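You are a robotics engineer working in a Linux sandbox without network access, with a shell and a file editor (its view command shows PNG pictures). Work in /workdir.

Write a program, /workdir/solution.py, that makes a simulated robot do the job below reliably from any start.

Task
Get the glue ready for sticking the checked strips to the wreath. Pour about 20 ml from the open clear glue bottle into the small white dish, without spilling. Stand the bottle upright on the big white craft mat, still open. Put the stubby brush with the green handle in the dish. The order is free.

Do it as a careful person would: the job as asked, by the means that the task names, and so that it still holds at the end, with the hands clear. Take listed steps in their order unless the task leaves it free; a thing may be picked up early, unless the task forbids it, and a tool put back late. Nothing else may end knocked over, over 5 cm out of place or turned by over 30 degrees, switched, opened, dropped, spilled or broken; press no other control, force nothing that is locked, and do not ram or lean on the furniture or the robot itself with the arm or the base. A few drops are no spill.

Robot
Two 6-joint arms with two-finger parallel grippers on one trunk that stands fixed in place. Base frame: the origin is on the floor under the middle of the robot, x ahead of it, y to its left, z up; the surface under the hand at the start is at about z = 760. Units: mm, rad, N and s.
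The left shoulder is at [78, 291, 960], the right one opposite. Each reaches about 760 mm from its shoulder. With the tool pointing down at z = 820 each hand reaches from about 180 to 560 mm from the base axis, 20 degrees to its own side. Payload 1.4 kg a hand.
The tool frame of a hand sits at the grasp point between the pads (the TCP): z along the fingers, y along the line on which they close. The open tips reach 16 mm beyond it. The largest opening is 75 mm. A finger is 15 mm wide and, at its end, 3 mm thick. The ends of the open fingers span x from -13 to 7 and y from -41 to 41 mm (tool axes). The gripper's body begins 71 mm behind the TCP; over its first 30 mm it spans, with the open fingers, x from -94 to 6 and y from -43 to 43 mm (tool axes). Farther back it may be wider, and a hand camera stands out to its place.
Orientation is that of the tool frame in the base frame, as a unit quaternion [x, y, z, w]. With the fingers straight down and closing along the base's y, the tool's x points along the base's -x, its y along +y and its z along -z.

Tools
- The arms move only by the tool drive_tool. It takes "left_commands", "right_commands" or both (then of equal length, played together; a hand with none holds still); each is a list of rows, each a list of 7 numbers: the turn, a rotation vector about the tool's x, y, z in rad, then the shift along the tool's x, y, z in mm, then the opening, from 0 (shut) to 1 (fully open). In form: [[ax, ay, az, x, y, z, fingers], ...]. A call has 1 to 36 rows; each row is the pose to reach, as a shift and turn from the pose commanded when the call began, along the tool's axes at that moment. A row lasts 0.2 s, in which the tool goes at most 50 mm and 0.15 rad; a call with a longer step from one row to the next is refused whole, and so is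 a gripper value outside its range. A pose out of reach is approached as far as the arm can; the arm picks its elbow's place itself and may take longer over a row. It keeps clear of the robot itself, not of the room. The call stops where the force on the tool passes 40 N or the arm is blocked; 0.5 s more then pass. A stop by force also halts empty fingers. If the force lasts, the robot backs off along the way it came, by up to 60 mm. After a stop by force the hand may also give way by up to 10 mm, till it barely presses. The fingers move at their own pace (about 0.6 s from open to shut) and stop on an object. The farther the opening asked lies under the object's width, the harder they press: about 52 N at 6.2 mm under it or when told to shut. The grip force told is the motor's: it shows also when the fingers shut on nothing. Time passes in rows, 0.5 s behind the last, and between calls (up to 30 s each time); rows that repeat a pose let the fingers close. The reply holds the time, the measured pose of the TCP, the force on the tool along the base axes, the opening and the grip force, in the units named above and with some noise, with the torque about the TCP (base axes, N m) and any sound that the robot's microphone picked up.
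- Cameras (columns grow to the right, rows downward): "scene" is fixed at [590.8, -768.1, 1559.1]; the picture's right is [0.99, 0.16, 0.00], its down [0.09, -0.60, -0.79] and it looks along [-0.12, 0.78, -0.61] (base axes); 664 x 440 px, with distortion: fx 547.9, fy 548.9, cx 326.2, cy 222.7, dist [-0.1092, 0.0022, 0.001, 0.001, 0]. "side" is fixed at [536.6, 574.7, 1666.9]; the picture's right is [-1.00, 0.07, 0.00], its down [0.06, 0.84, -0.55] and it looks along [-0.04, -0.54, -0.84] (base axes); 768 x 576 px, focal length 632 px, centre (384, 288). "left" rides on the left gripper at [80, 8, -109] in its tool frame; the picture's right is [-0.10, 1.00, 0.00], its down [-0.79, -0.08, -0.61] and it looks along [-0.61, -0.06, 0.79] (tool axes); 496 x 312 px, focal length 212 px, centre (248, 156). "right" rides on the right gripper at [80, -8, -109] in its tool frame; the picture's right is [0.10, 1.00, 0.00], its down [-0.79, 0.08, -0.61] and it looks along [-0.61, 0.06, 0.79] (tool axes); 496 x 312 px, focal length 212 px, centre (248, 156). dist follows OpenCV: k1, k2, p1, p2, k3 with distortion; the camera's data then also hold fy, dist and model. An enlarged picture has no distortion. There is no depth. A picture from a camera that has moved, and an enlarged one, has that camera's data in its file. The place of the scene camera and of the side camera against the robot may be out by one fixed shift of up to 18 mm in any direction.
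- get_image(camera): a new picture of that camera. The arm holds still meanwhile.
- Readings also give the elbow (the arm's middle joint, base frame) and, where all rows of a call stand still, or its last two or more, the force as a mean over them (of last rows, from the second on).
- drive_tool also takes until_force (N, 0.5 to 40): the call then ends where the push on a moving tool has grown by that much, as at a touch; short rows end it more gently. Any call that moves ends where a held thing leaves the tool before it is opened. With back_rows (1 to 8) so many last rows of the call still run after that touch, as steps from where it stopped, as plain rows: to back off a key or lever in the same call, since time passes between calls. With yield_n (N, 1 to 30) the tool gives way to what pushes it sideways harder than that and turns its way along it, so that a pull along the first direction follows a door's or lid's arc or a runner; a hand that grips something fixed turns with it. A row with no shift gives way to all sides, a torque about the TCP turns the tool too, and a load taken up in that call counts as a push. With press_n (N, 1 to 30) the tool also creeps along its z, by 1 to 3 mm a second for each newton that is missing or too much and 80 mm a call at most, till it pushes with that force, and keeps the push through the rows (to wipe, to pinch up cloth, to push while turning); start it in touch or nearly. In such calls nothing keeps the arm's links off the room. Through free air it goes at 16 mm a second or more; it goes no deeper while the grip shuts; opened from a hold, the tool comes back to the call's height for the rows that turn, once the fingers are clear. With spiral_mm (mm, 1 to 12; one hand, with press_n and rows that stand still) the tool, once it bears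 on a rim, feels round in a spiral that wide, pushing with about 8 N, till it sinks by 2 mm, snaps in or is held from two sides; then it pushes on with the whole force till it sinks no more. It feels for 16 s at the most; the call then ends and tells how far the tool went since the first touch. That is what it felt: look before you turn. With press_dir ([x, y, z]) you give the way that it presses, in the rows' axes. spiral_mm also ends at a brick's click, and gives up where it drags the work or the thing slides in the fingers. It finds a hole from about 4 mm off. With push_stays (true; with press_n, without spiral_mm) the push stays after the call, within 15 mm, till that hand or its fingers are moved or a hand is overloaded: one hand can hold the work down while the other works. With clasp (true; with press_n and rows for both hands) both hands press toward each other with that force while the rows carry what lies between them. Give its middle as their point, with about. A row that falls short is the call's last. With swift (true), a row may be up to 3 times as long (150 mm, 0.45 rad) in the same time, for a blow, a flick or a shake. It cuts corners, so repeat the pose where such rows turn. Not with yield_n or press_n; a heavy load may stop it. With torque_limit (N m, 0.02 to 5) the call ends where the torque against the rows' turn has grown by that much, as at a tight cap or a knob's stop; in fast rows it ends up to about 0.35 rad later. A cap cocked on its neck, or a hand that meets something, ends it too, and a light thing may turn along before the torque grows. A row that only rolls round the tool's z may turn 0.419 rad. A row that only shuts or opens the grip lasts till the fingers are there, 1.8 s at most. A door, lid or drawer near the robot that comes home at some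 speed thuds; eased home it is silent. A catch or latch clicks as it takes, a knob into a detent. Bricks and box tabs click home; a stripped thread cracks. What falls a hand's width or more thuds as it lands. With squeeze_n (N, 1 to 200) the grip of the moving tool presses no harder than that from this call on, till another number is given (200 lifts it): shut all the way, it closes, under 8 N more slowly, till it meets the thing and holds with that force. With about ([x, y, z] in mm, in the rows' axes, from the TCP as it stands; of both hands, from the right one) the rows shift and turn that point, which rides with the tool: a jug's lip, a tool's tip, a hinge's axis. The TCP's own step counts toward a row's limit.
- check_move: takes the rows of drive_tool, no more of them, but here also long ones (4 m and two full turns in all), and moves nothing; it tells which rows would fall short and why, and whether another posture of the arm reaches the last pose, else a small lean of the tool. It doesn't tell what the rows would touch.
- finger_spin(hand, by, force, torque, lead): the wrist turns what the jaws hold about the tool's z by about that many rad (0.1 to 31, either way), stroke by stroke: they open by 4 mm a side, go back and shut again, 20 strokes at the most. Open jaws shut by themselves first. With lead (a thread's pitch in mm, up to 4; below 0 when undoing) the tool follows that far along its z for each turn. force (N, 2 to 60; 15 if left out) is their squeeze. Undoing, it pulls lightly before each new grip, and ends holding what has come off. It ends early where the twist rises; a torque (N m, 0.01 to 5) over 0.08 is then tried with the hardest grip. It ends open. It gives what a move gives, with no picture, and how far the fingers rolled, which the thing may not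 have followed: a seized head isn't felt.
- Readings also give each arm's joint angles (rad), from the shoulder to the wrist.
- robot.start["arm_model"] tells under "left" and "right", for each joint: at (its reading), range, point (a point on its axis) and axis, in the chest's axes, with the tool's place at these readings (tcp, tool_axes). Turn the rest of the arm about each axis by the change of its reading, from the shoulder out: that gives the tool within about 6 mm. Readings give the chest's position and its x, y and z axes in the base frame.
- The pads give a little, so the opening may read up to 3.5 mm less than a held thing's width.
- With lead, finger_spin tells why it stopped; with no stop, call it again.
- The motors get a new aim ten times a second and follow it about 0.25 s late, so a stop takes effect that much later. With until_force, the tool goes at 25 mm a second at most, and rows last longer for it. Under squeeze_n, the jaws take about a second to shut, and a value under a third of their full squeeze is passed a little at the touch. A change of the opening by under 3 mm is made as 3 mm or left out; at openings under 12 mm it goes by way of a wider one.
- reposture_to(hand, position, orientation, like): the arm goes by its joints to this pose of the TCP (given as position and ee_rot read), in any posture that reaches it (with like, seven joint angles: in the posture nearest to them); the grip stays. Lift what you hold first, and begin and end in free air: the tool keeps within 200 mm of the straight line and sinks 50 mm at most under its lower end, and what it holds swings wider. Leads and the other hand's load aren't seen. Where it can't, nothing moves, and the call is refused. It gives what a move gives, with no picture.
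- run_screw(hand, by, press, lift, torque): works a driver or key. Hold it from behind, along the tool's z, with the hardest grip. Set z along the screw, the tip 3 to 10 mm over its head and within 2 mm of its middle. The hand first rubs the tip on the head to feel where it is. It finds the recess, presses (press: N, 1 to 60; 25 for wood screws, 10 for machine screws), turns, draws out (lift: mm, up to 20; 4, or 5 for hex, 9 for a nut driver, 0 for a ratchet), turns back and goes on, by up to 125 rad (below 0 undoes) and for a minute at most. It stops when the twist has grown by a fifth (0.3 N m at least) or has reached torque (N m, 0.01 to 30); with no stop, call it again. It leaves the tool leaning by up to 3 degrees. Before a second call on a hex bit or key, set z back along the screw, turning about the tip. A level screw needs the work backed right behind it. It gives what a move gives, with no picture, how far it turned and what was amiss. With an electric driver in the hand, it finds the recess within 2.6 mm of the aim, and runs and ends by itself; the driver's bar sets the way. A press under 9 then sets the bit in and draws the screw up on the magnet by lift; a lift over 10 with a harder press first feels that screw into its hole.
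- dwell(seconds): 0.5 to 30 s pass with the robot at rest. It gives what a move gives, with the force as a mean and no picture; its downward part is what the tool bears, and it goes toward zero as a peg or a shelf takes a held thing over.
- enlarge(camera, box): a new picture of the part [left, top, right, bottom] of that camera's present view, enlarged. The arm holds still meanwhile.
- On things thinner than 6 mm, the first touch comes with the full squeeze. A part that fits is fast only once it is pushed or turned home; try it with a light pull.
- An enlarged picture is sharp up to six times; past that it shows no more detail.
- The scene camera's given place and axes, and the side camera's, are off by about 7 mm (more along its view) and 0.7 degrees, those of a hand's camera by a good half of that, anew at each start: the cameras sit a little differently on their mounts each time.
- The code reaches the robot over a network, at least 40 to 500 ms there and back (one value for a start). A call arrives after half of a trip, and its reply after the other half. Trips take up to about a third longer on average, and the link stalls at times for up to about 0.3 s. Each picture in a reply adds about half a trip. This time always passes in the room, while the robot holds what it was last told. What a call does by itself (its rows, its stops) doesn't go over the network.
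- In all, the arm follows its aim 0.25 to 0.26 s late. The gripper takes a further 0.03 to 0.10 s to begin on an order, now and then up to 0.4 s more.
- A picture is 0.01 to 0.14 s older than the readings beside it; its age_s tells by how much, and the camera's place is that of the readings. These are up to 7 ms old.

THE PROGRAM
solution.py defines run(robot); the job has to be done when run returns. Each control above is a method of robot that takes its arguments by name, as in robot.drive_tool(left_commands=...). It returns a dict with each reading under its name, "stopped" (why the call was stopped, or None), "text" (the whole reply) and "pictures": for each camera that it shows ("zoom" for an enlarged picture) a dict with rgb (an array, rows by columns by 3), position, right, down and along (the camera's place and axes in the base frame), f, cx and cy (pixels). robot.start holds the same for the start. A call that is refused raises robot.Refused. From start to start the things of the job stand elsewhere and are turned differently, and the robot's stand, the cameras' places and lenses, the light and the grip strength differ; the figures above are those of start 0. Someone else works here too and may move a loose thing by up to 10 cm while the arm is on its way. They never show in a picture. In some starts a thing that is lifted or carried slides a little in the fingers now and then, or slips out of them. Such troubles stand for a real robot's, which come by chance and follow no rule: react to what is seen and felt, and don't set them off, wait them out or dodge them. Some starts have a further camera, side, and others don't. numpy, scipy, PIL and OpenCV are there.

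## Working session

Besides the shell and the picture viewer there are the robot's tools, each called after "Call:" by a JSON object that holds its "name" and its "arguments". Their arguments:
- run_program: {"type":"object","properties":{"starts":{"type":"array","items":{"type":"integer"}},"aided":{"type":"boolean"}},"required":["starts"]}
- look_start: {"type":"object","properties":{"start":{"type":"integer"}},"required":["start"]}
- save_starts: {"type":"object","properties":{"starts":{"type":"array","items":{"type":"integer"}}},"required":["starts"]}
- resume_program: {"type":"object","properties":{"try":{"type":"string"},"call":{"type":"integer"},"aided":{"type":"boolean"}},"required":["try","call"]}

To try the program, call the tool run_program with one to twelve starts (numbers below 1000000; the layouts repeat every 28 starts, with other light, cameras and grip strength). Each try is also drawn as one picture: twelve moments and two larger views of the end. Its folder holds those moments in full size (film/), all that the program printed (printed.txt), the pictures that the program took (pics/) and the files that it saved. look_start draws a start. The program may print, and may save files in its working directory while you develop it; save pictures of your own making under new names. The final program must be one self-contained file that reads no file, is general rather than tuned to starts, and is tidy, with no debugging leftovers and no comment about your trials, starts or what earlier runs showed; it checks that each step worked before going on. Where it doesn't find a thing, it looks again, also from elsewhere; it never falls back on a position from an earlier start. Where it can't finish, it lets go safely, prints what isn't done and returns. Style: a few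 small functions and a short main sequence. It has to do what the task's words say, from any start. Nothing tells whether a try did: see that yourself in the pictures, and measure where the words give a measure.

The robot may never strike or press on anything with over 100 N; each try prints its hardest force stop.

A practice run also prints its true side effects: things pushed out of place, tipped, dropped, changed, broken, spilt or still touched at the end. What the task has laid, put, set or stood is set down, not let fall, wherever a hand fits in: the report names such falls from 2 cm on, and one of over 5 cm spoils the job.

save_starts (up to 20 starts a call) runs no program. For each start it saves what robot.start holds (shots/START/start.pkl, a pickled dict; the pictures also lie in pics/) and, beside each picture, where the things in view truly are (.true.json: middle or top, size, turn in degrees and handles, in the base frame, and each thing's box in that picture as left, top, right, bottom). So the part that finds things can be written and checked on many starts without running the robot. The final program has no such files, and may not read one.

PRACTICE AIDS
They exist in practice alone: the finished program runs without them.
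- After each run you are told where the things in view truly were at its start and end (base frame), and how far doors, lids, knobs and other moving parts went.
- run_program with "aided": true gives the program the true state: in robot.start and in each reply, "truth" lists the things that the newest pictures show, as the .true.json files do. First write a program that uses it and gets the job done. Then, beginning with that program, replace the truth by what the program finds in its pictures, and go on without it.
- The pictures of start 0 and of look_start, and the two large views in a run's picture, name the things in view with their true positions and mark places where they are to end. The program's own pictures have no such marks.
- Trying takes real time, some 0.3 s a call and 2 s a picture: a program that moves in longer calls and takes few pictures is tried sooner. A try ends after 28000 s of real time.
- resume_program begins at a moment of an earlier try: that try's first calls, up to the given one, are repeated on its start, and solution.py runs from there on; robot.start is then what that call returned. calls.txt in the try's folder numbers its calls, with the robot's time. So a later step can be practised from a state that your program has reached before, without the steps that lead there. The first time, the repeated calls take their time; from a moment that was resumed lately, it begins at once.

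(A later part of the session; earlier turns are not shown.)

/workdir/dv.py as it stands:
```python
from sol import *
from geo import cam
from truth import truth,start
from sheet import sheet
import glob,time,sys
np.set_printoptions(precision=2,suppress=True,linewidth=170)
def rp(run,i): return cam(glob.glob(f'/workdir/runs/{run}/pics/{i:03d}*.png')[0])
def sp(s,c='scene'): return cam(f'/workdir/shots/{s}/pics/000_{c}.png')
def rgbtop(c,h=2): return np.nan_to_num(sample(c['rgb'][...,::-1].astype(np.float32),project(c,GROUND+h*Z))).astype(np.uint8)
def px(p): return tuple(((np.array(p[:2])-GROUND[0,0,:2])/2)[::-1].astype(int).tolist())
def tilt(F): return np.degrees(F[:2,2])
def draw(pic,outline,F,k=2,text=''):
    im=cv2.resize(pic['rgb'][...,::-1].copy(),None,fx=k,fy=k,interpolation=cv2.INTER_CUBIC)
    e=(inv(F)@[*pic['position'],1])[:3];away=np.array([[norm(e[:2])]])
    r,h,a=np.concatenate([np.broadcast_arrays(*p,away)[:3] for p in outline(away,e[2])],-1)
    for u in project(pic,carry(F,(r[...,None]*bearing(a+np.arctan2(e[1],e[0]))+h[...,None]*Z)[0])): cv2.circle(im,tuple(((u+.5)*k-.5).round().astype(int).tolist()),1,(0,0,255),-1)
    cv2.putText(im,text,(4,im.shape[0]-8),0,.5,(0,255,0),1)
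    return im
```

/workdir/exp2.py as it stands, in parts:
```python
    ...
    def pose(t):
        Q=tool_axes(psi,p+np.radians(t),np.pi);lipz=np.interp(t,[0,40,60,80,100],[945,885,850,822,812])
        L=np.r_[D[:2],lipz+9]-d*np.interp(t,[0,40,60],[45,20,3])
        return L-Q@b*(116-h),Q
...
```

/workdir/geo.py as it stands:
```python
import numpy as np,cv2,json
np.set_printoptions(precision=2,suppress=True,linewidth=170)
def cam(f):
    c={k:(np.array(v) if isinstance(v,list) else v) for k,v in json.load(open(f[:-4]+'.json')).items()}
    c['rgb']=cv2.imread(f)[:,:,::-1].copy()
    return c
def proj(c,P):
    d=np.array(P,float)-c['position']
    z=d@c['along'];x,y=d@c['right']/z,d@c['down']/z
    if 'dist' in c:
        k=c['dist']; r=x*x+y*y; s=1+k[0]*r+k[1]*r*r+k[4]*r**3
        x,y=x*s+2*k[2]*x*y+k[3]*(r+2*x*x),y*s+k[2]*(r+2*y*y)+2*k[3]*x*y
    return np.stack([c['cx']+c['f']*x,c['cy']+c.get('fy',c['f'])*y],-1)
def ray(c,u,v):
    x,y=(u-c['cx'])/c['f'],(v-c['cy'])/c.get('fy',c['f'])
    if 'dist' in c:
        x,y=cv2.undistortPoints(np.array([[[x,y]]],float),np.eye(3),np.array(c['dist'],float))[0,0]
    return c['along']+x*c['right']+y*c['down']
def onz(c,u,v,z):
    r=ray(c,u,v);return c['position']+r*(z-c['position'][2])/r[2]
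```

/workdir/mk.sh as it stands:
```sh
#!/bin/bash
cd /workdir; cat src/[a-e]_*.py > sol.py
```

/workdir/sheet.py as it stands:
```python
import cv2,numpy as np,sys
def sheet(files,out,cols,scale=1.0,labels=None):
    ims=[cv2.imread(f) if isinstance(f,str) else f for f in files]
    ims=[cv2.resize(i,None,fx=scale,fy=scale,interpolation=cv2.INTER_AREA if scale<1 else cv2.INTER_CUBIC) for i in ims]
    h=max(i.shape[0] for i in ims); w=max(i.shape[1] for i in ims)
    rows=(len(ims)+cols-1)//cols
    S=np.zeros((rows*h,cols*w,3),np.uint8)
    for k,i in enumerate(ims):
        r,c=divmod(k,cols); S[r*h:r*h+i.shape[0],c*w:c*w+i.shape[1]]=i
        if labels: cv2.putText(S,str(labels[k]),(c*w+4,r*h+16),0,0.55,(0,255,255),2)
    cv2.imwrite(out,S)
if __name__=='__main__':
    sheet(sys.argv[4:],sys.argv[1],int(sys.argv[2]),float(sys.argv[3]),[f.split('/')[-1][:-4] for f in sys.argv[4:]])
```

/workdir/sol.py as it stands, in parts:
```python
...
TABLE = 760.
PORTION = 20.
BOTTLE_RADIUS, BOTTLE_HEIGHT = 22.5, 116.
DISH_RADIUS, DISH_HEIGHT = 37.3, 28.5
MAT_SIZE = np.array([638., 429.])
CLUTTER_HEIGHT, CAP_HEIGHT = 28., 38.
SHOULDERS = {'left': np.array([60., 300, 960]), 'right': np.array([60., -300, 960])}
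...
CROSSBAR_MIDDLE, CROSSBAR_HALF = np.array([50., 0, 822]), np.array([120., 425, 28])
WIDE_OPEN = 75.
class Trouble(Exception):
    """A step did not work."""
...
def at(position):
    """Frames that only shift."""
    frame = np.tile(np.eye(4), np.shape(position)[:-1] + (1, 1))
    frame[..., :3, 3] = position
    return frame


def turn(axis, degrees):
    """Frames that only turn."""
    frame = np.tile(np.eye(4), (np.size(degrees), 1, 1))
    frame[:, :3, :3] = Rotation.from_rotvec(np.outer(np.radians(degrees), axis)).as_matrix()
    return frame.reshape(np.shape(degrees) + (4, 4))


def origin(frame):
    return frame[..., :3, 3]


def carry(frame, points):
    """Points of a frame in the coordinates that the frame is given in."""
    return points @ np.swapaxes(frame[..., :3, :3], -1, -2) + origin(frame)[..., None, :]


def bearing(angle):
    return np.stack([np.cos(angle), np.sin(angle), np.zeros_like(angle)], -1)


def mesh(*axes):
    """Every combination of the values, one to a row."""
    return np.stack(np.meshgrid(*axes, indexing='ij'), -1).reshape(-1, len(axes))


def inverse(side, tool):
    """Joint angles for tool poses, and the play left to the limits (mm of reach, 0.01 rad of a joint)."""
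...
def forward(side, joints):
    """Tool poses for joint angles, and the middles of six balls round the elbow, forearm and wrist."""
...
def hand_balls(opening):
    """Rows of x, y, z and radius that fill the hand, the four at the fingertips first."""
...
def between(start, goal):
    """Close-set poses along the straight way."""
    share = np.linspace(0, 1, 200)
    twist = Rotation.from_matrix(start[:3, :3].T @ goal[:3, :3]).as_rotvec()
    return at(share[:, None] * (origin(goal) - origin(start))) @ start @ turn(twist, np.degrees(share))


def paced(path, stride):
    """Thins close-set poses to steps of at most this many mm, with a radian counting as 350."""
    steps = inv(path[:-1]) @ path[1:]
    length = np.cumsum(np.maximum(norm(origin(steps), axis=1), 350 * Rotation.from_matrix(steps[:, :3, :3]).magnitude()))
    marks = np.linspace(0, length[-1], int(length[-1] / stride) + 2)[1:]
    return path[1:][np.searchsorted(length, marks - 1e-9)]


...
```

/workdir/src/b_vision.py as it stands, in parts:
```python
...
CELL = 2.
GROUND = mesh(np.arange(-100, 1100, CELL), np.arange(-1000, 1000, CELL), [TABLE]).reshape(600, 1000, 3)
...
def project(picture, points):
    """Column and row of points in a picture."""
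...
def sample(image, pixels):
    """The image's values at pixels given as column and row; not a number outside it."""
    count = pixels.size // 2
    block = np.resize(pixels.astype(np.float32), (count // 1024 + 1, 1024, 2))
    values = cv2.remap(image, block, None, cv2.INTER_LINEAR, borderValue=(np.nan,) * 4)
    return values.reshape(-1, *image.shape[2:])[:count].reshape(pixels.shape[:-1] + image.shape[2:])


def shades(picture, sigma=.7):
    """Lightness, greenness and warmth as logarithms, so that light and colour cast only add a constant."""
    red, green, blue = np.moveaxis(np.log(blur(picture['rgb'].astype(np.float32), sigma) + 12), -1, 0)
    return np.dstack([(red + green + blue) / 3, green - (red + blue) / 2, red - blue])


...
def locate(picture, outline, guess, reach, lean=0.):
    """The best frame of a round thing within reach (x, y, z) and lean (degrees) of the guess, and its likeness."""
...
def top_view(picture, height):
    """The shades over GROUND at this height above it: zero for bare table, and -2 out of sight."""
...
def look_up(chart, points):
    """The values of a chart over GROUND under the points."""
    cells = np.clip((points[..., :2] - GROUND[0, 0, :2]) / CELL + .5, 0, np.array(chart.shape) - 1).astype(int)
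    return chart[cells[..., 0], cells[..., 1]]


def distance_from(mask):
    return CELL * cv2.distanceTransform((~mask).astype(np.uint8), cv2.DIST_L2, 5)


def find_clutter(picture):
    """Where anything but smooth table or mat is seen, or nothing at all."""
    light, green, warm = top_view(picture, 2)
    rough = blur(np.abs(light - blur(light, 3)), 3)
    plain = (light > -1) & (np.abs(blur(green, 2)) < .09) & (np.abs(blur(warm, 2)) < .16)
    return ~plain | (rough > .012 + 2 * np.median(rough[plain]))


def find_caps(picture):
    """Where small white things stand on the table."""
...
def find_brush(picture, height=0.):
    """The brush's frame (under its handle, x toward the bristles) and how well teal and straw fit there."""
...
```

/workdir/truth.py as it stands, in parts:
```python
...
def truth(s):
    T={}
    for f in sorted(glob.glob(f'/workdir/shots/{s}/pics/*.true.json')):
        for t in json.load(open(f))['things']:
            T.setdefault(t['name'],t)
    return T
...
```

```bash
cd /workdir && cat >> src/b_vision.py <<'E'
def find_bottle(picture):
    return locate(picture, bottle_outline, at([450, 0, TABLE]), (380, 600, 0))


def find_dish(picture):
    return locate(picture, dish_outline, at([450, 0, TABLE]), (380, 600, 0))


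FINDERS = {'bottle': (find_bottle, .5), 'dish': (find_dish, .8), 'mat': (find_mat, .5), 'brush': (find_brush, .4)}


def glue_in(picture, dish):
    """The ml of glue in the dish, from where its bright surface ends on the way from the middle to the rim."""
    way = np.arange(-23, 21, .25)
    depth = np.maximum(way, 0)
    radius = 23 + np.minimum(way, 0) + .52 * depth
    eye = picture['position'] - origin(dish)
    spokes = bearing(np.arctan2(-eye[1], -eye[0]) + np.radians(np.arange(-70, 71, 2)))[:, None]
    points = carry(dish, radius[:, None] * spokes + (4.5 + depth[:, None]) * Z)
    light = sample(shades(picture), project(picture, points))[..., 0]
    steps = np.nan_to_num(light[:, :-10] - light[:, 10:])
    ends = way[5 + steps.argmax(1)][steps.max(1) > .1]
    if len(ends) < len(spokes) / 2:
        return 0.
    end = np.median(ends)
    volumes = np.cumsum(np.pi * radius ** 2 * np.gradient(depth)) / 1000
    return max(np.interp(end, way, volumes), np.interp(end, [-23, -12, -6, 0, 3], [0, 1, 2.5, 4.5, 5.4]))


E
cat > src/c_arm.py <<'E'
# ---------------------------------------------------------------- the arms and what they have seen

class Arm:
    """One arm: its measured pose, the pose it was last told, and what it holds."""

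    def __init__(self, robot, side):
        self.robot, self.side = robot, side
        self.opening, self.held, self.hold = WIDE_OPEN, None, None
        self.read(robot.start)
        self.aim = self.pose

    def read(self, reply):
        self.pose = at(reply[f'{self.side}_position'])
        self.pose[:3, :3] = Rotation.from_quat(reply[f'{self.side}_ee_rot']).as_matrix()
        self.width = reply[f'{self.side}_gripper_width']

    def here(self):
        """The measured place with the told axes; starting every move from it takes out the sag."""
        return at(origin(self.pose) - origin(self.aim)) @ self.aim

    def play(self, poses, **options):
        """Drives through the poses in one call, and tells whether the last was reached."""
        steps = inv(self.here()) @ poses
        rows = np.c_[Rotation.from_matrix(steps[:, :3, :3]).as_rotvec(), origin(steps), [self.opening / WIDE_OPEN] * len(steps)]
        reply = self.robot.drive_tool(**{f'{self.side}_commands': rows.tolist()}, **options)
        self.read(reply)
        arrived = not reply['stopped'] and 'out of reach' not in reply['text']
        self.aim = poses[-1] if arrived else self.pose
        if self.held and self.width < GRIP_WIDTHS[self.held][0]:
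            name, self.held = self.held, None
            raise Trouble(f'the {name} left the fingers')
        return arrived and norm(origin(self.pose) - origin(poses[-1])) < 35

    def follow(self, path, stride):
        poses = paced(path, stride)
        for part in np.array_split(poses, len(poses) // 25 + 1):
            if not self.play(part):
                raise Trouble(f'the {self.side} arm was held up')

    def glide(self, goal, stride=15):
        self.follow(between(self.here(), goal), stride)

    def settle(self, goal, stride=10):
        """Goes straight to the goal and nudges the tool till the readings agree."""
        for _ in range(4):
            self.glide(goal, stride)
            if norm(origin(self.pose) - origin(goal)) < 2:
                return

    def touch_down(self, depth):
        """Lowers the tool till it bears on something, by this depth at most."""
        lowest = origin(self.pose)[2] - depth
        while origin(self.pose)[2] > lowest + 5:
            drop = at((lowest - origin(self.pose)[2]) * Z)
            if self.play(paced(between(self.here(), drop @ self.here()), 4), until_force=7):
                break
            return
        raise Trouble('nothing was felt under the hand')

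    def open(self, opening=WIDE_OPEN):
        self.opening, self.held = opening, None
        self.play(self.here()[None])

    def grip(self, name, hold):
        self.opening = 0
        self.play(self.here()[None], squeeze_n=25)
        narrowest, widest = GRIP_WIDTHS[name]
        if not narrowest < self.width < widest:
            raise Trouble(f'the fingers missed the {name}')
        self.held, self.hold = name, hold

    def look(self):
        return self.robot.get_image(camera=self.side)['pictures'][self.side]

    def body(self):
        """Balls that fill the hand and what it holds."""
        return loaded_hand(self.held, self.hold) if self.held else hand_balls(self.opening)


GRIP_WIDTHS = {'bottle': (36, 50), 'brush': (12, 36)}
THING_BALLS = {'bottle': np.array([[0, 0, 20, 23], [0, 0, 50, 23], [0, 0, 80, 22], [0, 0, 106, 12]]),
               'brush': np.array([[-8, 0, 7, 9], [18, 0, 7, 9], [44, 0, 7, 9]])}


def loaded_hand(name, hold):
    thing = THING_BALLS[name]
    return np.vstack([hand_balls(GRIP_WIDTHS[name][1] - 5), np.c_[carry(inv(hold), thing[:, :3]), thing[:, 3]]])


class Bench:
    """The robot and its chart of the table. The hands find the charted things shifted by the offset."""

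    def __init__(self, robot):
        self.robot = robot
        self.arms = [Arm(robot, side) for side in SHOULDERS]
        self.things, self.obstacles, self.offset = {}, {}, np.zeros(3)
        self.poured, self.thorough = 0., False

    def place(self, name):
        return at(self.offset) @ self.things[name]

    def holder(self, name):
        return next((arm for arm in self.arms if arm.held == name), None)

    def ease(self, arm, tools, body, floor=-50):
        """The mm that each tool pose leaves to the joints' limits, the robot, the table and what is on it."""
        joints, play = inverse(arm.side, tools)
        within = play > 0
        if not within.any():
            return play - 20
        centres = np.hstack([carry(tools[within], body[:, :3]), forward(arm.side, joints[within])[1]])
        radii = np.r_[body[:, 3], 34, 40, 42, 34, 34, 45]
        fingertips, forearm = np.arange(len(radii)) < 4, np.arange(len(radii)) >= len(radii) - 3
        outside = np.abs(centres - CROSSBAR_MIDDLE) - CROSSBAR_HALF
        charted = centres - self.offset
        height = charted[..., 2] - TABLE
        gaps = [norm(np.maximum(outside, 0), axis=-1), height - floor, height + 50 * fingertips]
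        gaps += [norm((centres - shoulder)[..., :2], axis=-1) - 50 + 500 * forearm for shoulder in SHOULDERS.values()]
        for name, (distance, top) in self.obstacles.items():
            above = height - top + 70 * fingertips * (name == 'clutter')
            gaps.append(np.hypot(look_up(distance, charted), np.maximum(above, 0)))
        gaps = np.vstack([(np.array(gaps) - radii).min(-1), play[within]])
        play = play - 20
        play[within] = -4 * np.logaddexp.reduce(-gaps / 4)
        return play

    def travel(self, arm, goal):
        """Takes the tool to the goal by the joints, bending the way round whatever is near."""
        share = np.linspace(0, 1, 241)[:, None, None]
        bulges = np.random.default_rng(0).normal(size=(500, 6)) * np.linspace(0, .7, 500)[:, None]
        start, end = inverse(arm.side, arm.here())[0], inverse(arm.side, goal)[0]
        ways = start + share * (end - start) + 4 * share * (1 - share) * bulges
        tools = forward(arm.side, ways[::10])[0]
        ease = self.ease(arm, tools, arm.body(), CAP_HEIGHT if arm.held else BOTTLE_HEIGHT)
        if arm.held == 'bottle':
            ease = np.minimum(ease, 3 * (58 - np.degrees(np.arccos(np.clip((tools @ inv(arm.hold))[..., 2, 2], -1, 1)))))
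        slack = 100 * share[::10, 0]
        lack = (np.minimum(np.minimum(ease[0] + slack, ease[-1] + slack[::-1]), 30) - ease).max(0)
        best = (lack + 8 * norm(bulges, axis=1)).argmin()
        if lack[best] > 25:
            raise Trouble(f'the {arm.side} arm has no clear way')
        arm.follow(forward(arm.side, ways[:, best])[0], 25 if arm.held else 36)

    def park(self, arm):
        """Swings an empty arm back beside its shoulder, out of the cameras' sight."""
        rest = forward(arm.side, np.array([1.9 * np.sign(SHOULDERS[arm.side][1]), -.2, 2, 1.15, 0, 0]))[0]
        if not arm.held and norm(origin(arm.pose) - origin(rest)) > 40:
            self.travel(arm, rest)

    def fixed_views(self):
        for arm in self.arms:
            self.park(arm)
        for camera in {'scene', 'side'} & set(self.robot.start['pictures']):
            yield self.robot.get_image(camera=camera)['pictures'][camera]

    def hand_views(self):
        for arm in self.arms:
            outward = np.sign(SHOULDERS[arm.side][1])
            for yaw in [] if arm.held else [.9, .2, -.5]:
                self.travel(arm, forward(arm.side, np.array([outward * yaw, .15, 1.35, 1.4, 0, 0]))[0])
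                yield arm.look()
            self.park(arm)

    def survey(self, *names):
        """Finds the things and charts the table, with the hand cameras too if the fixed ones aren't sure."""
        pictures, frames, sureness = [], [], []
        for views in self.fixed_views, self.hand_views:
            for picture in views():
                found = [FINDERS[name][0](picture) for name in names]
                pictures.append(picture)
                frames.append([frame for frame, _ in found])
                sureness.append([score / FINDERS[name][1] for name, (_, score) in zip(names, found)])
            missing = [name for name, sure in zip(names, np.max(sureness, 0)) if sure < 1]
            if not missing and not self.thorough:
                break
        if missing:
            raise Trouble(f'the {missing[0]} was not found')
        main = np.min(sureness, 1).argmax()
        for k, name in enumerate(names):
            self.things[name] = frames[main if sureness[main][k] >= 1 else np.argmax(sureness, 0)[k]][k]
        self.offset = np.zeros(3)
        self.obstacles = {'clutter': (distance_from(find_clutter(pictures[main])), CLUTTER_HEIGHT)}
        self.chart_caps(pictures[main])

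    def chart_caps(self, picture):
        caps = find_caps(picture)
        for name, middle, radius in ('bottle', 0, 25), ('dish', 0, 45), ('brush', 18, 38):
            if name in self.things:
                caps &= norm(GROUND - origin(self.things[name] @ at(middle * X)), axis=-1) > radius
        known = self.obstacles.get('caps', (np.inf,))[0]
        self.obstacles['caps'] = np.minimum(known, distance_from(caps) - 5), CAP_HEIGHT

    def sight(self, arm, name, reach):
        """Finds a thing again with the hand camera; gives the picture and the thing's frame in it."""
        picture, expected = arm.look(), self.place(name)
        if name == 'brush':
            frame, score = find_brush(picture, self.offset[2])
        else:
            outline = bottle_outline if name == 'bottle' else dish_outline
            frame, score = locate(picture, outline, expected, (reach, reach, min(reach, 24)), 4)
        if score < .5 or norm(origin(frame) - origin(expected)) > 1.5 * reach:
            raise Trouble(f'the {name} is not where it was seen')
        anchor = {'bottle': 66, 'dish': DISH_HEIGHT, 'brush': 0}[name] * Z
        self.offset = self.offset + origin(frame @ at(anchor)) - origin(expected @ at(anchor))
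        if name == 'brush':
            self.things[name] = at(-self.offset) @ frame
        if not arm.held and reach > 40:
            self.chart_caps({**picture, 'position': picture['position'] - self.offset})
        return picture, frame

    def hover(self, arm, name, ways, body, cost=0):
        """Of the ways (option, stage, pose in the thing's frame) takes the easiest to its first stage, and looks."""
        choice = None
        for _ in range(4):
            tools = self.place(name) @ ways
            ease = self.ease(arm, tools, body).min(1)
            merit = liking(ease) - cost
            if choice is not None and (ease[choice] > 12 or merit[choice] > merit.max() - 3):
                break
            choice = merit.argmax()
            if ease[choice] < -12:
                raise Trouble(f'the {name} is out of reach')
            self.travel(arm, tools[choice, 0])
            self.sight(arm, name, 60)
        return choice


def liking(ease):
    """More ease is better, but ever less so."""
    return np.minimum(ease, 25 * np.tanh(ease / 25))


E
cat > src/d_steps.py <<'E'
# ---------------------------------------------------------------- the bottle

HEADINGS = np.arange(0, 360, 7.5)
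POURING_HOLDS = [(at(66 * Z) @ turn(Y, 90 + pitch) @ turn(Z, 180), abs(pitch - 48) / 6) for pitch in (42, 46, 50, 54, 58)]
REACHING_HOLDS = [(at(height * Z) @ turn(Y, 90 + pitch), 2) for pitch, height in ((20, 78), (26, 76), (33, 72), (42, 68))]
POURS = mesh(HEADINGS, [-40, -20, 0, 20, 40], [0, 10])
POUR_COSTS = np.abs(POURS[:, 1]) / 12 + POURS[:, 2] / 2
ENTRY_TILT, REST_TILT, STEEPEST = 40, 66, 104


def standing_ways(hold):
    """For each heading the tool hovering, before, on and lifting a standing bottle."""
    before = hold @ at(-65 * Z)
    camera_above = hold[2, 0] > 0
    hovering = at(75 * Z) @ before if camera_above else at(70 * Z) @ hold @ at(-130 * Z) @ turn(Y, 14)
    return turn(Z, HEADINGS)[:, None] @ np.array([hovering, before, hold, at(60 * Z) @ hold])


def pouring(pours, tilts):
    """The bottle in the dish's frame, mouth over the dish, for each pour (heading, skew, shortfall) and tilt."""
    heading, skew, shortfall = pours.T[..., None]
    tilts = np.asarray(tilts, float)
    sin, cos = np.sin(np.radians(tilts)), np.cos(np.radians(tilts))
    height = np.maximum(66 + 37 * cos, np.interp(tilts, [40, 60], [68, 34]) + BOTTLE_RADIUS * sin + BOTTLE_HEIGHT * cos)
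    mouth = (np.interp(tilts, [40, 66, 76], [0, 8, 0]) - shortfall)[..., None] * X + height[:, None] * Z
    return turn(Z, heading) @ at(mouth) @ turn(Y, tilts) @ turn(Z, -skew) @ at(-BOTTLE_HEIGHT * Z)


def pouring_ways(hold):
    return pouring(POURS, [ENTRY_TILT, 60, 80, 98]) @ hold


def free_spots(bench, on_mat):
    """Bare places to stand the bottle, on the mat or else near the dish, and the mm to spare at each."""
    spots = GROUND[::12, ::12].reshape(-1, 3)
    room = np.minimum(look_up(bench.obstacles['clutter'][0], spots) + 8, look_up(bench.obstacles['caps'][0], spots))
    inside = (MAT_SIZE / 2 - np.abs(carry(inv(bench.things['mat']), spots)[:, :2])).min(1)
    room = np.minimum(room, inside if on_mat else np.minimum(np.abs(inside), 350 - norm(spots - origin(bench.things['dish']), axis=1)))
    return at(spots[room > 42] + bench.offset), (room[room > 42] - 38) * .7


def standing_ease(bench, arm, hold, spots):
    """The ease for each spot and heading."""
    return bench.ease(arm, spots[:, None, None] @ standing_ways(hold), hand_balls(WIDE_OPEN)).min(2)


def best_spots(bench, arm, hold, spots, room):
    return liking(np.minimum(standing_ease(bench, arm, hold, spots).max(1), room))


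def plan_bottle(bench, pour):
    """Chooses arm and hold; with them a spot to move the bottle to first, if the job can't be done from where it is."""
    bottle, mat = bench.place('bottle')[None], free_spots(bench, True)
    options = [(arm, hold, cost) for arm in bench.arms for hold, cost in POURING_HOLDS + REACHING_HOLDS]
    costs = np.array([cost for _, _, cost in options])
    taking = np.array([best_spots(bench, arm, hold, bottle, 99)[0] for arm, hold, _ in options])
    finishing = np.full(len(options), -99.)
    for k, (arm, hold, _) in enumerate(options):
        if hold[2, 0] > 0 or not pour:
            finishing[k] = best_spots(bench, arm, hold, *mat).max(initial=-99)
        if hold[2, 0] > 0 and pour:
            ease = bench.ease(arm, bench.place('dish') @ pouring_ways(hold), loaded_hand('bottle', hold)).min(1)
            finishing[k] = min(finishing[k], (liking(ease) - POUR_COSTS).max() + 5)
    direct = np.minimum(taking, finishing) - costs
    if direct.max() < 8:
        spots, room = free_spots(bench, False)
        standing = np.array([best_spots(bench, arm, hold, spots, room) for arm, hold, _ in options])
        onward = (np.minimum(standing, finishing[:, None]) - costs[:, None]).max(0)
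        moving = np.minimum(np.minimum(standing, onward), taking[:, None]) + (standing + onward) / 10 - 3
        if moving.max(initial=-99) > direct.max() + 4:
            k, spot = np.unravel_index(moving.argmax(), moving.shape)
            return *options[k][:2], spots[[spot]]
    return *options[direct.argmax()][:2], None


def check_hold(arm, picture, least):
    """Corrects the hold by where the picture shows the bottle's neck, if that is off by more than the least."""
    expected = arm.pose @ inv(arm.hold)
    frame, score = locate(picture, neck_outline, expected, (12, 12, 0))
    if score > .5 and norm(origin(frame) - origin(expected)) > least:
        arm.hold = inv(frame) @ arm.pose


def take_bottle(bench, arm, hold):
    ways = standing_ways(hold)
    _, before, grasp, _ = ways[bench.hover(arm, 'bottle', ways, hand_balls(WIDE_OPEN))]
    arm.glide(bench.place('bottle') @ before)
    bench.sight(arm, 'bottle', 24)
    arm.glide(bench.place('bottle') @ before)
    arm.settle(bench.place('bottle') @ grasp)
    arm.grip('bottle', hold)
    if hold[2, 0] > 0:
        check_hold(arm, arm.look(), 0)
    arm.glide(at(65 * Z) @ arm.here(), 8)


def set_bottle_down(bench, arm, spots, room):
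    """Stands the bottle on the easiest of the spots, and sees it upright there before leaving."""
    ease = standing_ease(bench, arm, arm.hold, spots)
    merit = np.minimum(liking(ease), liking(room)[:, None]) + (liking(ease) + liking(room)[:, None]) / 4
    spot, heading = np.unravel_index(merit.argmax(), merit.shape)
    hovering, before, grasp, lifted = spots[spot] @ standing_ways(arm.hold)[heading]
    bench.travel(arm, lifted)
    arm.glide(at(32 * Z) @ grasp, 8)
    arm.touch_down(70)
    arm.open()
    landing = at(origin(arm.pose) - origin(grasp))
    bench.things['bottle'] = at(-bench.offset) @ landing @ spots[spot]
    arm.glide(landing @ before, 8)
    arm.glide(landing @ hovering)
    bench.sight(arm, 'bottle', 24)


def fetch_bottle(bench, pour):
    """The arm that holds the bottle, which is first found, moved within reach and taken if need be."""
    for _ in range(3):
        if bench.holder('bottle'):
            return bench.holder('bottle')
        bench.survey('bottle', 'dish', 'mat')
        arm, hold, spot = plan_bottle(bench, pour)
        take_bottle(bench, arm, hold)
        if spot is not None:
            set_bottle_down(bench, arm, spot, np.zeros(1))
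    raise Trouble('the bottle could not be brought within reach')


def tip_bottle(bench, arm, pour, tilts):
    return (bench.place('dish') @ pouring(pour[None], tilts) @ arm.hold)[0]


def pour_glue(bench):
    """Tips the bottle over the dish in short dips, and measures the glue in the dish after each."""
    arm = fetch_bottle(bench, True)
    pour = POURS[bench.hover(arm, 'dish', pouring_ways(arm.hold), arm.body(), POUR_COSTS)]
    arm.glide(tip_bottle(bench, arm, pour, [ENTRY_TILT])[0])
    arm.follow(tip_bottle(bench, arm, pour, np.linspace(ENTRY_TILT, REST_TILT, 99)), 18)
    tilt, rows, gain = 74., 16, 0.
    for dip in range(24):
        picture, dish = bench.sight(arm, 'dish', 20)
        check_hold(arm, picture, 3)
        level = glue_in(picture, dish)
        if dip:
            gain = (level - bench.poured) * 20 / (rows + 4)
            tilt += (level - bench.poured) / 4.3 + np.clip(3.5 - gain, -4, 3.5) * (1 if level < 1 else .6)
        bench.poured = level
        if level > PORTION - 1.2 or tilt > STEEPEST:
            break
        rows = int(np.clip(20 * (PORTION - level) / max(gain, 3.5) - 4, 3, 16))
        tilts = np.r_[np.linspace(REST_TILT, tilt, 9)[1:], [tilt] * rows, np.linspace(tilt, REST_TILT - 4, 9)[1:], REST_TILT]
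        if not arm.play(tip_bottle(bench, arm, pour, tilts)):
            raise Trouble('the pour was held up')
    arm.follow(tip_bottle(bench, arm, pour, np.linspace(REST_TILT, ENTRY_TILT, 99)), 18)
    if bench.poured < PORTION - 3:
        raise Trouble(f'only {bench.poured:.0f} ml came out')


def bottle_is_on_mat(bench):
    bench.survey('bottle', 'dish', 'mat')
    foot = origin(inv(bench.things['mat']) @ bench.things['bottle'])
    return (MAT_SIZE / 2 - np.abs(foot[:2])).min() > BOTTLE_RADIUS + 4


def stand_bottle(bench):
    if bench.holder('bottle') or not bottle_is_on_mat(bench):
        set_bottle_down(bench, fetch_bottle(bench, False), *free_spots(bench, True))
        if not bottle_is_on_mat(bench):
            raise Trouble('the bottle is not on the mat')


# ---------------------------------------------------------------- the brush

BRUSH_OPENING = 50.
PINCHES = mesh([-20, 0, 20], [-14, -7, 0, 7, 14], [55, 70, 85, 100, 115], [0, 180])
BRUSH_HOLDS = (at([-4.5, 0, 8]) @ turn(Z, PINCHES[:, 0]) @ turn(X, PINCHES[:, 1]) @ turn(Y, 90 + PINCHES[:, 2])
               @ turn(Z, PINCHES[:, 3]) @ at([2, 0, -10]))
BRUSH_COSTS = np.abs(PINCHES[:, :3] - [0, 0, 85]) @ [.3, .6, .08]
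BRUSH_IN_DISH = turn(Z, HEADINGS) @ at([17, 0, 6]) @ turn(Y, 34) @ at(-52 * X)


def lifted(poses, *heights):
    return at(np.outer(heights, Z)) @ poses[..., None, :, :]


def aligned(hold):
    """The hold once the shutting fingers have turned the brush square to them."""
    return turn(Z, np.degrees(np.arctan(hold[0, 1] / hold[1, 1]))) @ hold


def take_brush(bench):
    bench.survey('brush', 'dish', 'bottle')
    for name, radius, top in ('bottle', BOTTLE_RADIUS + 10, BOTTLE_HEIGHT), ('dish', DISH_RADIUS, DISH_HEIGHT):
        bench.obstacles[name] = norm(GROUND - origin(bench.things[name]), axis=-1) - radius, top
    ways, body = lifted(BRUSH_HOLDS, 135, 45, 0), hand_balls(BRUSH_OPENING)
    plans = []
    for arm in bench.arms:
        laying = [bench.ease(arm, bench.place('dish') @ lifted(BRUSH_IN_DISH @ aligned(hold), 70, 0), hand_balls(40)).min(1).max()
                  for hold in BRUSH_HOLDS]
        costs = BRUSH_COSTS + np.maximum(8 - np.array(laying), 0)
        plans.append(((liking(bench.ease(arm, bench.place('brush') @ ways, body).min(1)) - costs).max(), arm, costs))
    _, arm, costs = max(plans, key=lambda plan: plan[0])
    arm.opening = BRUSH_OPENING
    hold = BRUSH_HOLDS[bench.hover(arm, 'brush', ways, body, costs)]
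    arm.glide(at(45 * Z) @ bench.place('brush') @ hold)
    bench.sight(arm, 'brush', 24)
    arm.settle(at(30 * Z) @ bench.place('brush') @ hold)
    arm.touch_down(65)
    bench.offset[2] += (origin(arm.pose) - origin(bench.place('brush') @ hold))[2] + 2 - BRUSH_OPENING / 2 * abs(hold[2, 1])
    arm.glide(at(3 * Z) @ arm.here())
    bench.sight(arm, 'brush', 16)
    arm.settle(at([0, 0, (origin(arm.pose) - origin(bench.place('brush') @ hold))[2]]) @ bench.place('brush') @ hold)
    arm.grip('brush', aligned(hold))
    arm.glide(at(65 * Z) @ arm.here(), 8)
    return arm


def brush_is_in_dish(bench, arm):
    picture, dish = bench.sight(arm, 'dish', 32)
    _, green, warm = top_view(picture, origin(dish)[2] - TABLE + 35)
    teal = GROUND[(green > .13) & (warm < -.8 * green) & (warm > -2.4 * green)]
    return (norm((teal - origin(dish))[:, :2], axis=1) < DISH_RADIUS).sum() * CELL ** 2 > 300


def put_brush(bench):
    """Lays the brush in the dish, bristles in the glue and handle on the rim."""
    arm = bench.holder('brush') or take_brush(bench)
    ways = lifted(BRUSH_IN_DISH @ arm.hold, 70, 0)
    above, lying = ways[bench.hover(arm, 'dish', ways, hand_balls(40))]
    arm.glide(at(35 * Z) @ bench.place('dish') @ lying)
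    bench.sight(arm, 'dish', 20)
    arm.settle(at(25 * Z) @ bench.place('dish') @ lying)
    arm.glide(bench.place('dish') @ lying, 4)
    arm.open(BRUSH_OPENING)
    arm.glide(at(30 * Z) @ arm.here(), 6)
    arm.glide(at(110 * Z) @ arm.here())
    if not brush_is_in_dish(bench, arm):
        raise Trouble('the brush is not in the dish')


E
cat > src/e_main.py <<'E'
# ---------------------------------------------------------------- the job

def back_off(bench):
    """Brings a tipped bottle upright, and lifts each low hand clear of the table."""
    for arm in bench.arms:
        if origin(arm.pose)[2] > TABLE + 165:
            continue
        if not arm.held:
            arm.open(max(arm.opening, BRUSH_OPENING) if arm.opening else WIDE_OPEN)
        goal = at(70 * Z) @ arm.here() if arm.held else at(75 * Z) @ arm.here() @ at(-65 * Z)
        if arm.held == 'bottle':
            axis = (arm.pose @ inv(arm.hold))[:3, 2]
            upright = turn(np.cross(axis, Z), max(np.degrees(np.arccos(min(axis[2], 1))) - 35, 0))
            goal = at(origin(goal)) @ upright @ at(-origin(goal)) @ goal
        arm.play(paced(between(arm.here(), goal), 20))


def attempt(bench, step):
    """Tries a step until it works, five times at most."""
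    for count in range(5):
        bench.thorough = count > 2
        try:
            step(bench)
            return True
        except Trouble as trouble:
            print(f'{step.__name__}: {trouble}')
            back_off(bench)
    return False


def run(robot):
    bench = Bench(robot)
    for step, words in (pour_glue, 'pour the glue'), (stand_bottle, 'stand the bottle on the mat'), (put_brush, 'put the brush in the dish'):
        if not attempt(bench, step):
            print('Not done:', words)
    for arm in bench.arms:
        bench.park(arm)
E
./mk.sh
cat > u3.py <<'E'
from dv import *
import sol
class Fake:
    def __init__(s,k): s.start=start(k)
def bench_for(s,camn='scene'):
    b=Bench(Fake(s));T=truth(s);c=sp(s,camn)
    d,_=locate(c,dish_outline,at([*T['glue dish']['centre'][:2],TABLE]),(40,40,0));c['position']=c['position']+np.r_[T['glue dish']['centre'][:2],TABLE]-origin(d)
    b.things={'bottle':at([*T['tacky glue bottle']['centre'][:2],TABLE]),'dish':at([*T['glue dish']['centre'][:2],TABLE]),'mat':at([*T['craft mat']['centre'][:2],TABLE])@turn(Z,T['craft mat']['yaw'])}
    for k in('scene','side'):
        f,sc=find_brush(sp(s,k))
        if sc>.6: b.things['brush']=at(np.r_[T['stubby brush']['centre'][:2],TABLE]-origin(f))@f@at(-17.8*X)
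    b.obstacles={'clutter':(distance_from(find_clutter(c)),CLUTTER_HEIGHT)};b.chart_caps(c)
    return b
def pitch(h): return round(np.degrees(np.arcsin(-h[2,2])))
if __name__=='__main__':
  for s in map(int,sys.argv[1:]):
    b=bench_for(s,'side' if s in(18,27) else 'scene');t=time.time();out=f'{s:2d} B{origin(b.things["bottle"])[:2]} D{origin(b.things["dish"])[:2]}'
    for k in range(3):
        arm,hold,spot=plan_bottle(b,True)
        e=standing_ease(b,arm,hold,b.place('bottle')[None])[0]
        out+=f' | {arm.side[0]} p{pitch(hold)}{"R" if hold[2,0]>0 else "N"} take {e.max():.0f}@{HEADINGS[e.argmax()]:.0f}'
        if spot is None: break
        out+=f' to {origin(spot)[0,:2]} {standing_ease(b,arm,hold,spot).max():.0f}';b.things['bottle']=spot[0]
    e=b.ease(arm,b.place('dish')@pouring_ways(hold),loaded_hand('bottle',hold)).min(1);k=(liking(e)-POUR_COSTS).argmax()
    out+=f' pour {e[k]:.0f} {POURS[k]}'
    spots,room=free_spots(b,True);ease=standing_ease(b,arm,hold,spots)
    merit = np.minimum(liking(ease), liking(room)[:, None]) + (liking(ease) + liking(room)[:, None]) / 4
    i,h=np.unravel_index(merit.argmax(), merit.shape)
    out+=f' put {origin(spots[i])[:2]}@{HEADINGS[h]:.0f} {ease[i,h]:.0f} room {room[i]/.7+38:.0f} n{len(spots)}'
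    print(out,f'{time.time()-t:.1f}s',flush=True)
E
(python3 u3.py $(seq 0 13) > /tmp/o1 2>&1 &  python3 u3.py $(seq 14 27) > /tmp/o2 2>&1; wait); cat /tmp/o1 /tmp/o2
```

```text
 0 B[ 399. -186.] D[399. 126.] | r p50R take 10@292 pour 16 [142.5  20.    0. ] put [ 620. -160.]@315 10 room 52 n112 0.4s
 1 B[ 358. -175.] D[473. -27.] | r p50R take 12@90 pour 16 [157.5  20.    0. ] put [ 620. -160.]@315 10 room 52 n118 0.4s
 2 B[369. -86.] D[350. 129.] | l p50R take 24@240 pour 16 [187.5   0.    0. ] put [596. 248.]@60 22 room 78 n79 0.5s
 3 B[730. -48.] D[438.  -5.] | r p20N take 12@22 to [356. 152.] 12 | l p46R take 29@45 pour 16 [195. -20.   0.] put [548. 320.]@292 27 room 88 n84 3.4s
 4 B[ 358. -217.] D[425.   6.] | r p50R take 24@300 pour 16 [172.5  20.    0. ] put [ 596. -136.]@315 17 room 78 n99 0.5s
 5 B[ 371. -169.] D[288. 101.] | l p46R take 13@240 pour 16 [112.5   0.    0. ] put [596. 248.]@60 25 room 78 n105 0.5s
 6 B[361. -59.] D[392.  84.] | r p50R take 17@120 pour 16 [292.5 -20.    0. ] put [ 620. -160.]@315 10 room 52 n111 0.4s
 7 B[ 296. -213.] D[325.  53.] | r p58R take 20@90 pour 10 [277.5   0.    0. ] put [ 596. -208.]@308 18 room 74 n75 0.5s
 8 B[ 323. -273.] D[417.  22.] | r p54R take 21@90 pour 15 [165.  20.   0.] put [ 548. -184.]@308 29 room 80 n113 0.5s
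 9 B[429. 190.] D[211. 163.] | l p46R take 13@52 pour 13 [ 97.5 -40.    0. ] put [260. 512.]@105 28 room 77 n113 0.8s
10 B[ 431. -223.] D[ 412. -104.] | r p54R take 15@308 pour 15 [210.   0.   0.] put [ 572. -184.]@308 23 room 95 n80 0.5s
11 B[ 400. -322.] D[422.  25.] | r p46R take 23@278 pour 16 [165.  20.   0.] put [ 596. -184.]@308 21 room 78 n86 0.4s
12 B[ 411. -243.] D[344.  83.] | r p50R take 14@90 pour 14 [142.5   0.    0. ] put [ 620. -160.]@315 10 room 52 n74 0.4s
13 B[ 400. -291.] D[314. 115.] | r p50R take 17@300 pour 16 [292.5 -20.    0. ] put [ 596. -136.]@315 17 room 78 n115 0.5s
14 B[ 456. -138.] D[351.  66.] | l p42N take 43@338 to [380. 224.] 49 | l p46R take 29@278 pour 16 [82.5  0.   0. ] put [644. 296.]@60 10 room 76 n113 3.9s
15 B[ 417. -203.] D[382. 127.] | r p50R take 16@292 pour 16 [315. -20.   0.] put [ 620. -160.]@315 10 room 52 n101 0.4s
16 B[ 323. -224.] D[465.   8.] | r p50R take 14@292 pour 16 [150.  20.   0.] put [ 596. -136.]@315 17 room 78 n87 0.4s
17 B[391. -60.] D[297.  69.] | l p50R take 25@248 pour 16 [112.5   0.    0. ] put [596. 320.]@68 24 room 78 n88 0.5s
18 B[ 149. -473.] D[ 348. -180.] | r p58R take 7@45 pour 10 [270.   0.   0.] put [ 380. -544.]@255 37 room 83 n109 3.3s
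19 B[642. -16.] D[513.  41.] | r p33N take 31@15 to [356. 104.] 38 | l p46R take 28@38 pour 17 [75. 20.  0.] put [548. 320.]@292 27 room 95 n121 4.0s
20 B[ 386. -240.] D[378. -46.] | r p58R take 22@292 pour 10 [142.5   0.    0. ] put [ 596. -160.]@75 13 room 76 n112 0.4s
21 B[ 146. -470.] D[ 378. -195.] | r p58R take 7@45 pour 10 [247.5   0.    0. ] put [ 380. -544.]@255 36 room 84 n94 3.4s
22 B[640. -29.] D[487. -63.] | r p42N take 23@22 to [356. 104.] 50 | l p46R take 29@38 pour 16 [82.5 40.   0. ] put [548. 320.]@292 27 room 92 n100 3.0s
23 B[ 395. -262.] D[422.  32.] | r p50R take 21@292 pour 16 [277.5 -20.    0. ] put [ 596. -208.]@308 19 room 70 n109 0.5s
24 B[387. 185.] D[223. 222.] | l p46R take 21@60 pour 15 [ 97.5 -20.    0. ] put [524. 248.]@285 29 room 72 n85 0.6s
25 B[ 283. -106.] D[371.  67.] | l p54R take 19@232 pour 15 [187.5   0.    0. ] put [596. 272.]@60 21 room 78 n105 0.4s
26 B[306. -24.] D[348. 143.] | r p50R take 27@120 pour 16 [157.5  20.    0. ] put [548. -64.]@322 22 room 80 n76 0.4s
27 B[377. 274.] D[240. 203.] | l p54R take 16@75 pour 13 [90.  0.  0.] put [308. 560.]@338 35 room 92 n113 0.7s
```

```bash
cd /workdir && python3 - <<'E'
import re
def sub(f,a,b):
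    s=open(f).read();assert a in s,a;open(f,'w').write(s.replace(a,b))
sub('src/c_arm.py',"""        arrived = not reply['stopped'] and 'out of reach' not in reply['text']
        self.aim = poses[-1] if arrived else self.pose
""","""        self.aim = self.pose if reply['stopped'] or 'out of reach' in reply['text'] else poses[-1]
""")
sub('src/c_arm.py',"return arrived and norm(","return not reply['stopped'] and norm(")
sub('src/d_steps.py',"GROUND[::12, ::12]","GROUND[::7, ::7] if on_mat else GROUND[::14, ::14]")
sub('src/d_steps.py',"    spots = GROUND[::7, ::7] if on_mat else GROUND[::14, ::14].reshape(-1, 3)","    spots = (GROUND[::7, ::7] if on_mat else GROUND[::14, ::14]).reshape(-1, 3)")
sub('src/c_arm.py',"play[within]])","1.5 * play[within]])")
E
cat > dev.py <<'E'


# ---- development logging
import time as _time, traceback as _tb
np.set_printoptions(precision=1, suppress=True, linewidth=200)
class _Spy:
    def __init__(s, robot): s._r = robot; s.start = robot.start; s.n = 0; s.t = 0; s.truth = {}
    def __getattr__(s, name):
        def call(**kw):
            r = getattr(s._r, name)(**kw); s.n += 1; s.t = r.get('time', s.t)
            if name == 'drive_tool':
                side = [k for k in kw if k.endswith('_commands')][0][:-9]
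                extra = [l for l in r['text'].split('\n') if l and not l.startswith(('left_', 'right_', 'chest', 'time', 'right joints', 'left joints'))]
                print(f"  {s.n:3d} t{s.t:.0f} {side[0]} {len(kw[side+'_commands']):2d}r", np.array(r[side+'_position']), 'F', np.array(r[side+'_ft_force']), 'w', r[side+'_gripper_width'], *[f'{k}={v}' for k, v in kw.items() if 'commands' not in k], r['stopped'] or '', *[e[:170] for e in extra], end='')
            else:
                tr = {t['name']: t for t in r.get('truth', [])}
                print(f"  {s.n:3d} {name} {kw.get('camera')}", *[f"{n.split()[-1]}{np.array(tr[n]['centre'])}/{tr[n]['yaw']:.0f}/{tr[n]['tilt']}" for n in ('tacky glue bottle', 'glue dish', 'stubby brush') if n in tr])
            return r
        return call
_play = Arm.play
def _p(s, poses, **kw):
    try: return _play(s, poses, **kw)
    finally: print(' err', origin(s.pose) - origin(poses[-1]), f"{np.degrees(Rotation.from_matrix(s.pose[:3,:3].T@poses[-1][:3,:3]).magnitude()):.1f}deg")
Arm.play = _p
def _d(f): return 'None' if f is None else f"{origin(f)} lean{np.degrees(f[:2,2])} yaw{np.degrees(np.arctan2(f[1,0],f[0,0])):.0f}"
def _wrap(name, show):
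    fn = globals()[name]
    def w(*a, **k):
        out = fn(*a, **k); print('   >', name, show(out, *a)); return out
    w.__name__ = name; globals()[name] = w
_wrap('locate', lambda o, p, ol, g, *a: f"{ol.__name__[:-8]} {o[1]:.2f} {_d(o[0])} rel{origin(inv(g)@o[0])}")
_wrap('find_brush', lambda o, *a: f"{o[1]:.2f} {_d(o[0])}")
_wrap('find_mat', lambda o, *a: f"{o[1]:.2f} {_d(o[0])}")
_wrap('glue_in', lambda o, *a: f"{o:.1f} ml")
_wrap('plan_bottle', lambda o, *a: f"{o[0].side} pitch {np.degrees(np.arcsin(-o[1][2,2])):.0f} camup {o[1][2,0]>0} {None if o[2] is None else origin(o[2])}")
FINDERS.update(brush=(find_brush, FINDERS['brush'][1]), mat=(find_mat, FINDERS['mat'][1]))
_tip = tip_bottle
def tip_bottle(b, a, pour, tilts):
    if len(tilts) < 40: print('   > tip', pour, f'{max(tilts):.1f} x{sum(np.array(tilts)==max(tilts))}')
    return _tip(b, a, pour, tilts)
_sight = Bench.sight
def _s(s, arm, name, reach):
    o = _sight(s, arm, name, reach); print('   > offset', s.offset); return o
Bench.sight = _s
_hover = Bench.hover
def _h(s, arm, name, ways, body, cost=0):
    k = _hover(s, arm, name, ways, body, cost); print('   > hover', name, arm.side, k, PINCHES[k] if name == 'brush' else '', 'ease', s.ease(arm, s.place(name) @ ways[k], body)); return k
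Bench.hover = _h
_run = run
def run(robot):
    spy = _Spy(robot)
    try: _run(spy)
    except Exception: print(_tb.format_exc())
E
cat > mk.sh <<'E'
#!/bin/bash
cd /workdir; cat src/[a-e]_*.py > sol.py; cat sol.py dev.py > solution.py
E
./mk.sh; python3 -c "import solution"
```

```text
(no output)
```

Call:
{"name": "run_program", "arguments": {"starts": [20], "aided": true}}

```text
start 20: the program ran to its end; ended at 297 s after 101 calls; force stops 0; side effects: none; picture: runs/010_start20/film.png
truly, at the start (base frame, mm): tacky glue bottle middle [386.0, -240.0, 818.0], turned 61.0 degrees; glue dish middle [378.0, -46.0, 775.0], turned -22.0 degrees; craft mat middle [733.0, 52.0, 761.0], turned -90.0 degrees; stubby brush middle [384.0, -164.0, 767.0], turned -6.0 degrees; glue bottle cap middle [300.0, -280.0, 779.0], turned -90.0 degrees; spring clamp middle [443.0, 205.0, 765.0], turned -75.0 degrees; glue stick middle [523.0, -348.0, 774.0], slid to 0.0 (shut 0.0, open 60.0); fifth clamp jaw middle [455.0, 212.0, 765.0], turned to -0.0 degrees (shut 0.0, open 34.0); spring clamp middle [463.0, 270.0, 765.0], turned -24.0 degrees; fourth clamp jaw middle [465.0, 283.0, 765.0], turned to -0.0 degrees (shut 0.0, open 34.0); glue gun middle [636.0, -382.0, 774.0], turned 6.0 degrees; spring clamp middle [456.0, 323.0, 765.0], turned 22.0 degrees; third clamp jaw middle [448.0, 334.0, 765.0], turned to -0.0 degrees (shut 0.0, open 34.0); glue gun trigger middle [616.0, -377.0, 774.0], turned to -0.0 degrees (shut 0.0, open 17.0); clear ruler middle [673.0, -247.0, 763.0], turned -85.0 degrees; spring clamp middle [462.0, 379.0, 765.0], turned -12.0 degrees
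truly, at the end (base frame, mm): tacky glue bottle middle [582.0, -157.0, 820.0], turned 70.0 degrees; glue dish middle [379.0, -43.0, 775.0], turned -21.0 degrees; craft mat middle [733.0, 52.0, 761.0], turned -90.0 degrees; stubby brush middle [378.0, -52.0, 785.0], turned 83.0 degrees; glue bottle cap middle [300.0, -280.0, 779.0], turned -90.0 degrees
truly, parts that move: glue stick slides from 0 (shut) to 60 (open) mm: 0 at the start, 0 to 0 on the way, 0 at the end; fifth clamp jaw turns from 0 (shut) to 34 (open) degrees: -0 at the start, -0 to -0 on the way, -0 at the end; fourth clamp jaw turns from 0 (shut) to 34 (open) degrees: -0 at the start, -0 to -0 on the way, -0 at the end; third clamp jaw turns from 0 (shut) to 34 (open) degrees: -0 at the start, -0 to -0 on the way, -0 at the end; glue gun trigger turns from 0 (shut) to 17 (open) degrees: -0 at the start, -0 to -0 on the way, -0 at the end; glue gun switch slides from 0 (shut) to 6 (open) mm: -0 at the start, -0 to -0 on the way, -0 at the end; first clamp jaw turns from 0 (shut) to 34 (open) degrees: -0 at the start, -0 to -0 on the way, -0 at the end; second clamp jaw turns from 0 (shut) to 34 (open) degrees: -0 at the start, -0 to -0 on the way, -0 at the end
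1 t260 l  1r [ 341.9 -101.5  780.9] F [-1.   0.2  0.1] w 50.0  err [ 0.2  0.  -2.9] 0.0deg
   82 get_image left bottle[ 582. -157.  820.]/70/0 dish[378. -46. 775.]/-22/0 brush[ 366. -104.  767.]/0/0
   > find_brush 0.95 [ 349.1 -102.2  764.7] lean[0. 0.] yaw-1
   > offset [-22.3   6.9   4.7]
   83 t262 l  1r [ 343.1 -103.3  785. ] F [-1.2  4.9  0.4] w 50.0  err [-0.  -0.7  4.1] 0.6deg
   84 t263 l  1r [ 343.9 -105.2  784.9] F [0.1 0.5 1.8] w 50.0  err [ 0.8 -2.6  4. ] 1.1deg
   85 t264 l  1r [ 343.8 -103.9  781.5] F [-1.   1.5  2.2] w 50.0  err [ 0.7 -1.3  0.6] 1.1deg
   86 t266 l  1r [ 343.7 -103.4  780. ] F [ 1.2 -1.3  1.8] w 30.0 squeeze_n=25  err [-0.1  0.5 -1.5] 1.2deg
   87 t268 l  9r [340.1 -95.6 830. ] F [-2.3  2.1 -2. ] w 30.0  err [ -3.6   7.8 -15. ] 1.1deg
   88 t273 l 18r [376.2 -70.9 900.6] F [-5.7  6.3 -1.7] w 30.0  err [-0.2 -3.6 12.6] 0.7deg
   89 get_image left bottle[ 582. -157.  820.]/70/0 dish[379. -44. 775.]/-22/0 brush[384. -61. 877.]/58/35
   > locate dish 1.09 [379.  -38.  766.1] lean[ 2.5 -1. ] yaw0 rel[-1.6  8.9  1.4]
   > offset [-22.7  15.3   6.1]
   > hover dish left 11  ease [53.4  9. ]
   90 t275 l  4r [377.7 -59.8 846. ] F [ 5.6 -7.4  1.1] w 30.0  err [ 1.7 -0.9 -8.4] 0.6deg
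   91 get_image left bottle[ 582. -157.  820.]/70/0 dish[379. -44. 775.]/-22/0 brush[385. -49. 822.]/59/34
   > locate dish 1.02 [379.1 -39.3 764.7] lean[1.3 1.6] yaw-0 rel[-1.2 -0.8 -1.4]
   > offset [-23.2  15.3   4.7]
   92 t277 l  1r [375.3 -57.2 841.3] F [ 4.5 -4.6  0.2] w 30.0  err [-0.2  1.7 -1.6] 0.9deg
   93 t278 l  1r [374.5 -57.6 841. ] F [-2.5  2.6 -2.2] w 30.0  err [-1.   1.3 -1.9] 1.0deg
   94 t279 l  1r [376.3 -58.9 844.6] F [-1.3  1.8 -1.3] w 30.0  err [ 0.8 -0.   1.7] 0.6deg
   95 t281 l  7r [377.8 -61.9 832.2] F [ 2.9 -4.   3.1] w 30.0  err [ 2.3 -3.  14.3] 0.7deg
   96 t283 l  1r [379.4 -63.1 830.2] F [ 0.7 -0.7  2. ] w 50.0  err [ 1.6 -1.2 -2. ] 1.2deg
   97 t285 l  5r [374.4 -56.9 843.6] F [-3.9  4.4 -2. ] w 50.0  err [ -5.    6.2 -16.6] 1.0deg
   98 t287 l  8r [376.4 -58.5 966.3] F [-5.9  7.2 -3.9] w 50.0  err [ 2.  -1.6 12.7] 0.6deg
   99 get_image left bottle[ 582. -157.  820.]/70/0 dish[379. -43. 775.]/-21/0 brush[378. -52. 785.]/83/29
   > locate dish 0.86 [379.  -36.7 770.4] lean[ 0.8 -0.9] yaw0 rel[-0.7  1.8  5.7]
   > offset [-23.5  16.6  10.4]
  100 t292 l 18r [ 387.4  487.8 1015.8] F [4.3 2.7 3.3] w 50.0  err [ 3.1 -3.7 -4.7] 0.8deg
  101 t296 l 18r [-12.6 514.3 977.9] F [-0.4  3.9  2.3] w 50.0  err [-0.7  3.9  0.7] 0.6deg
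```

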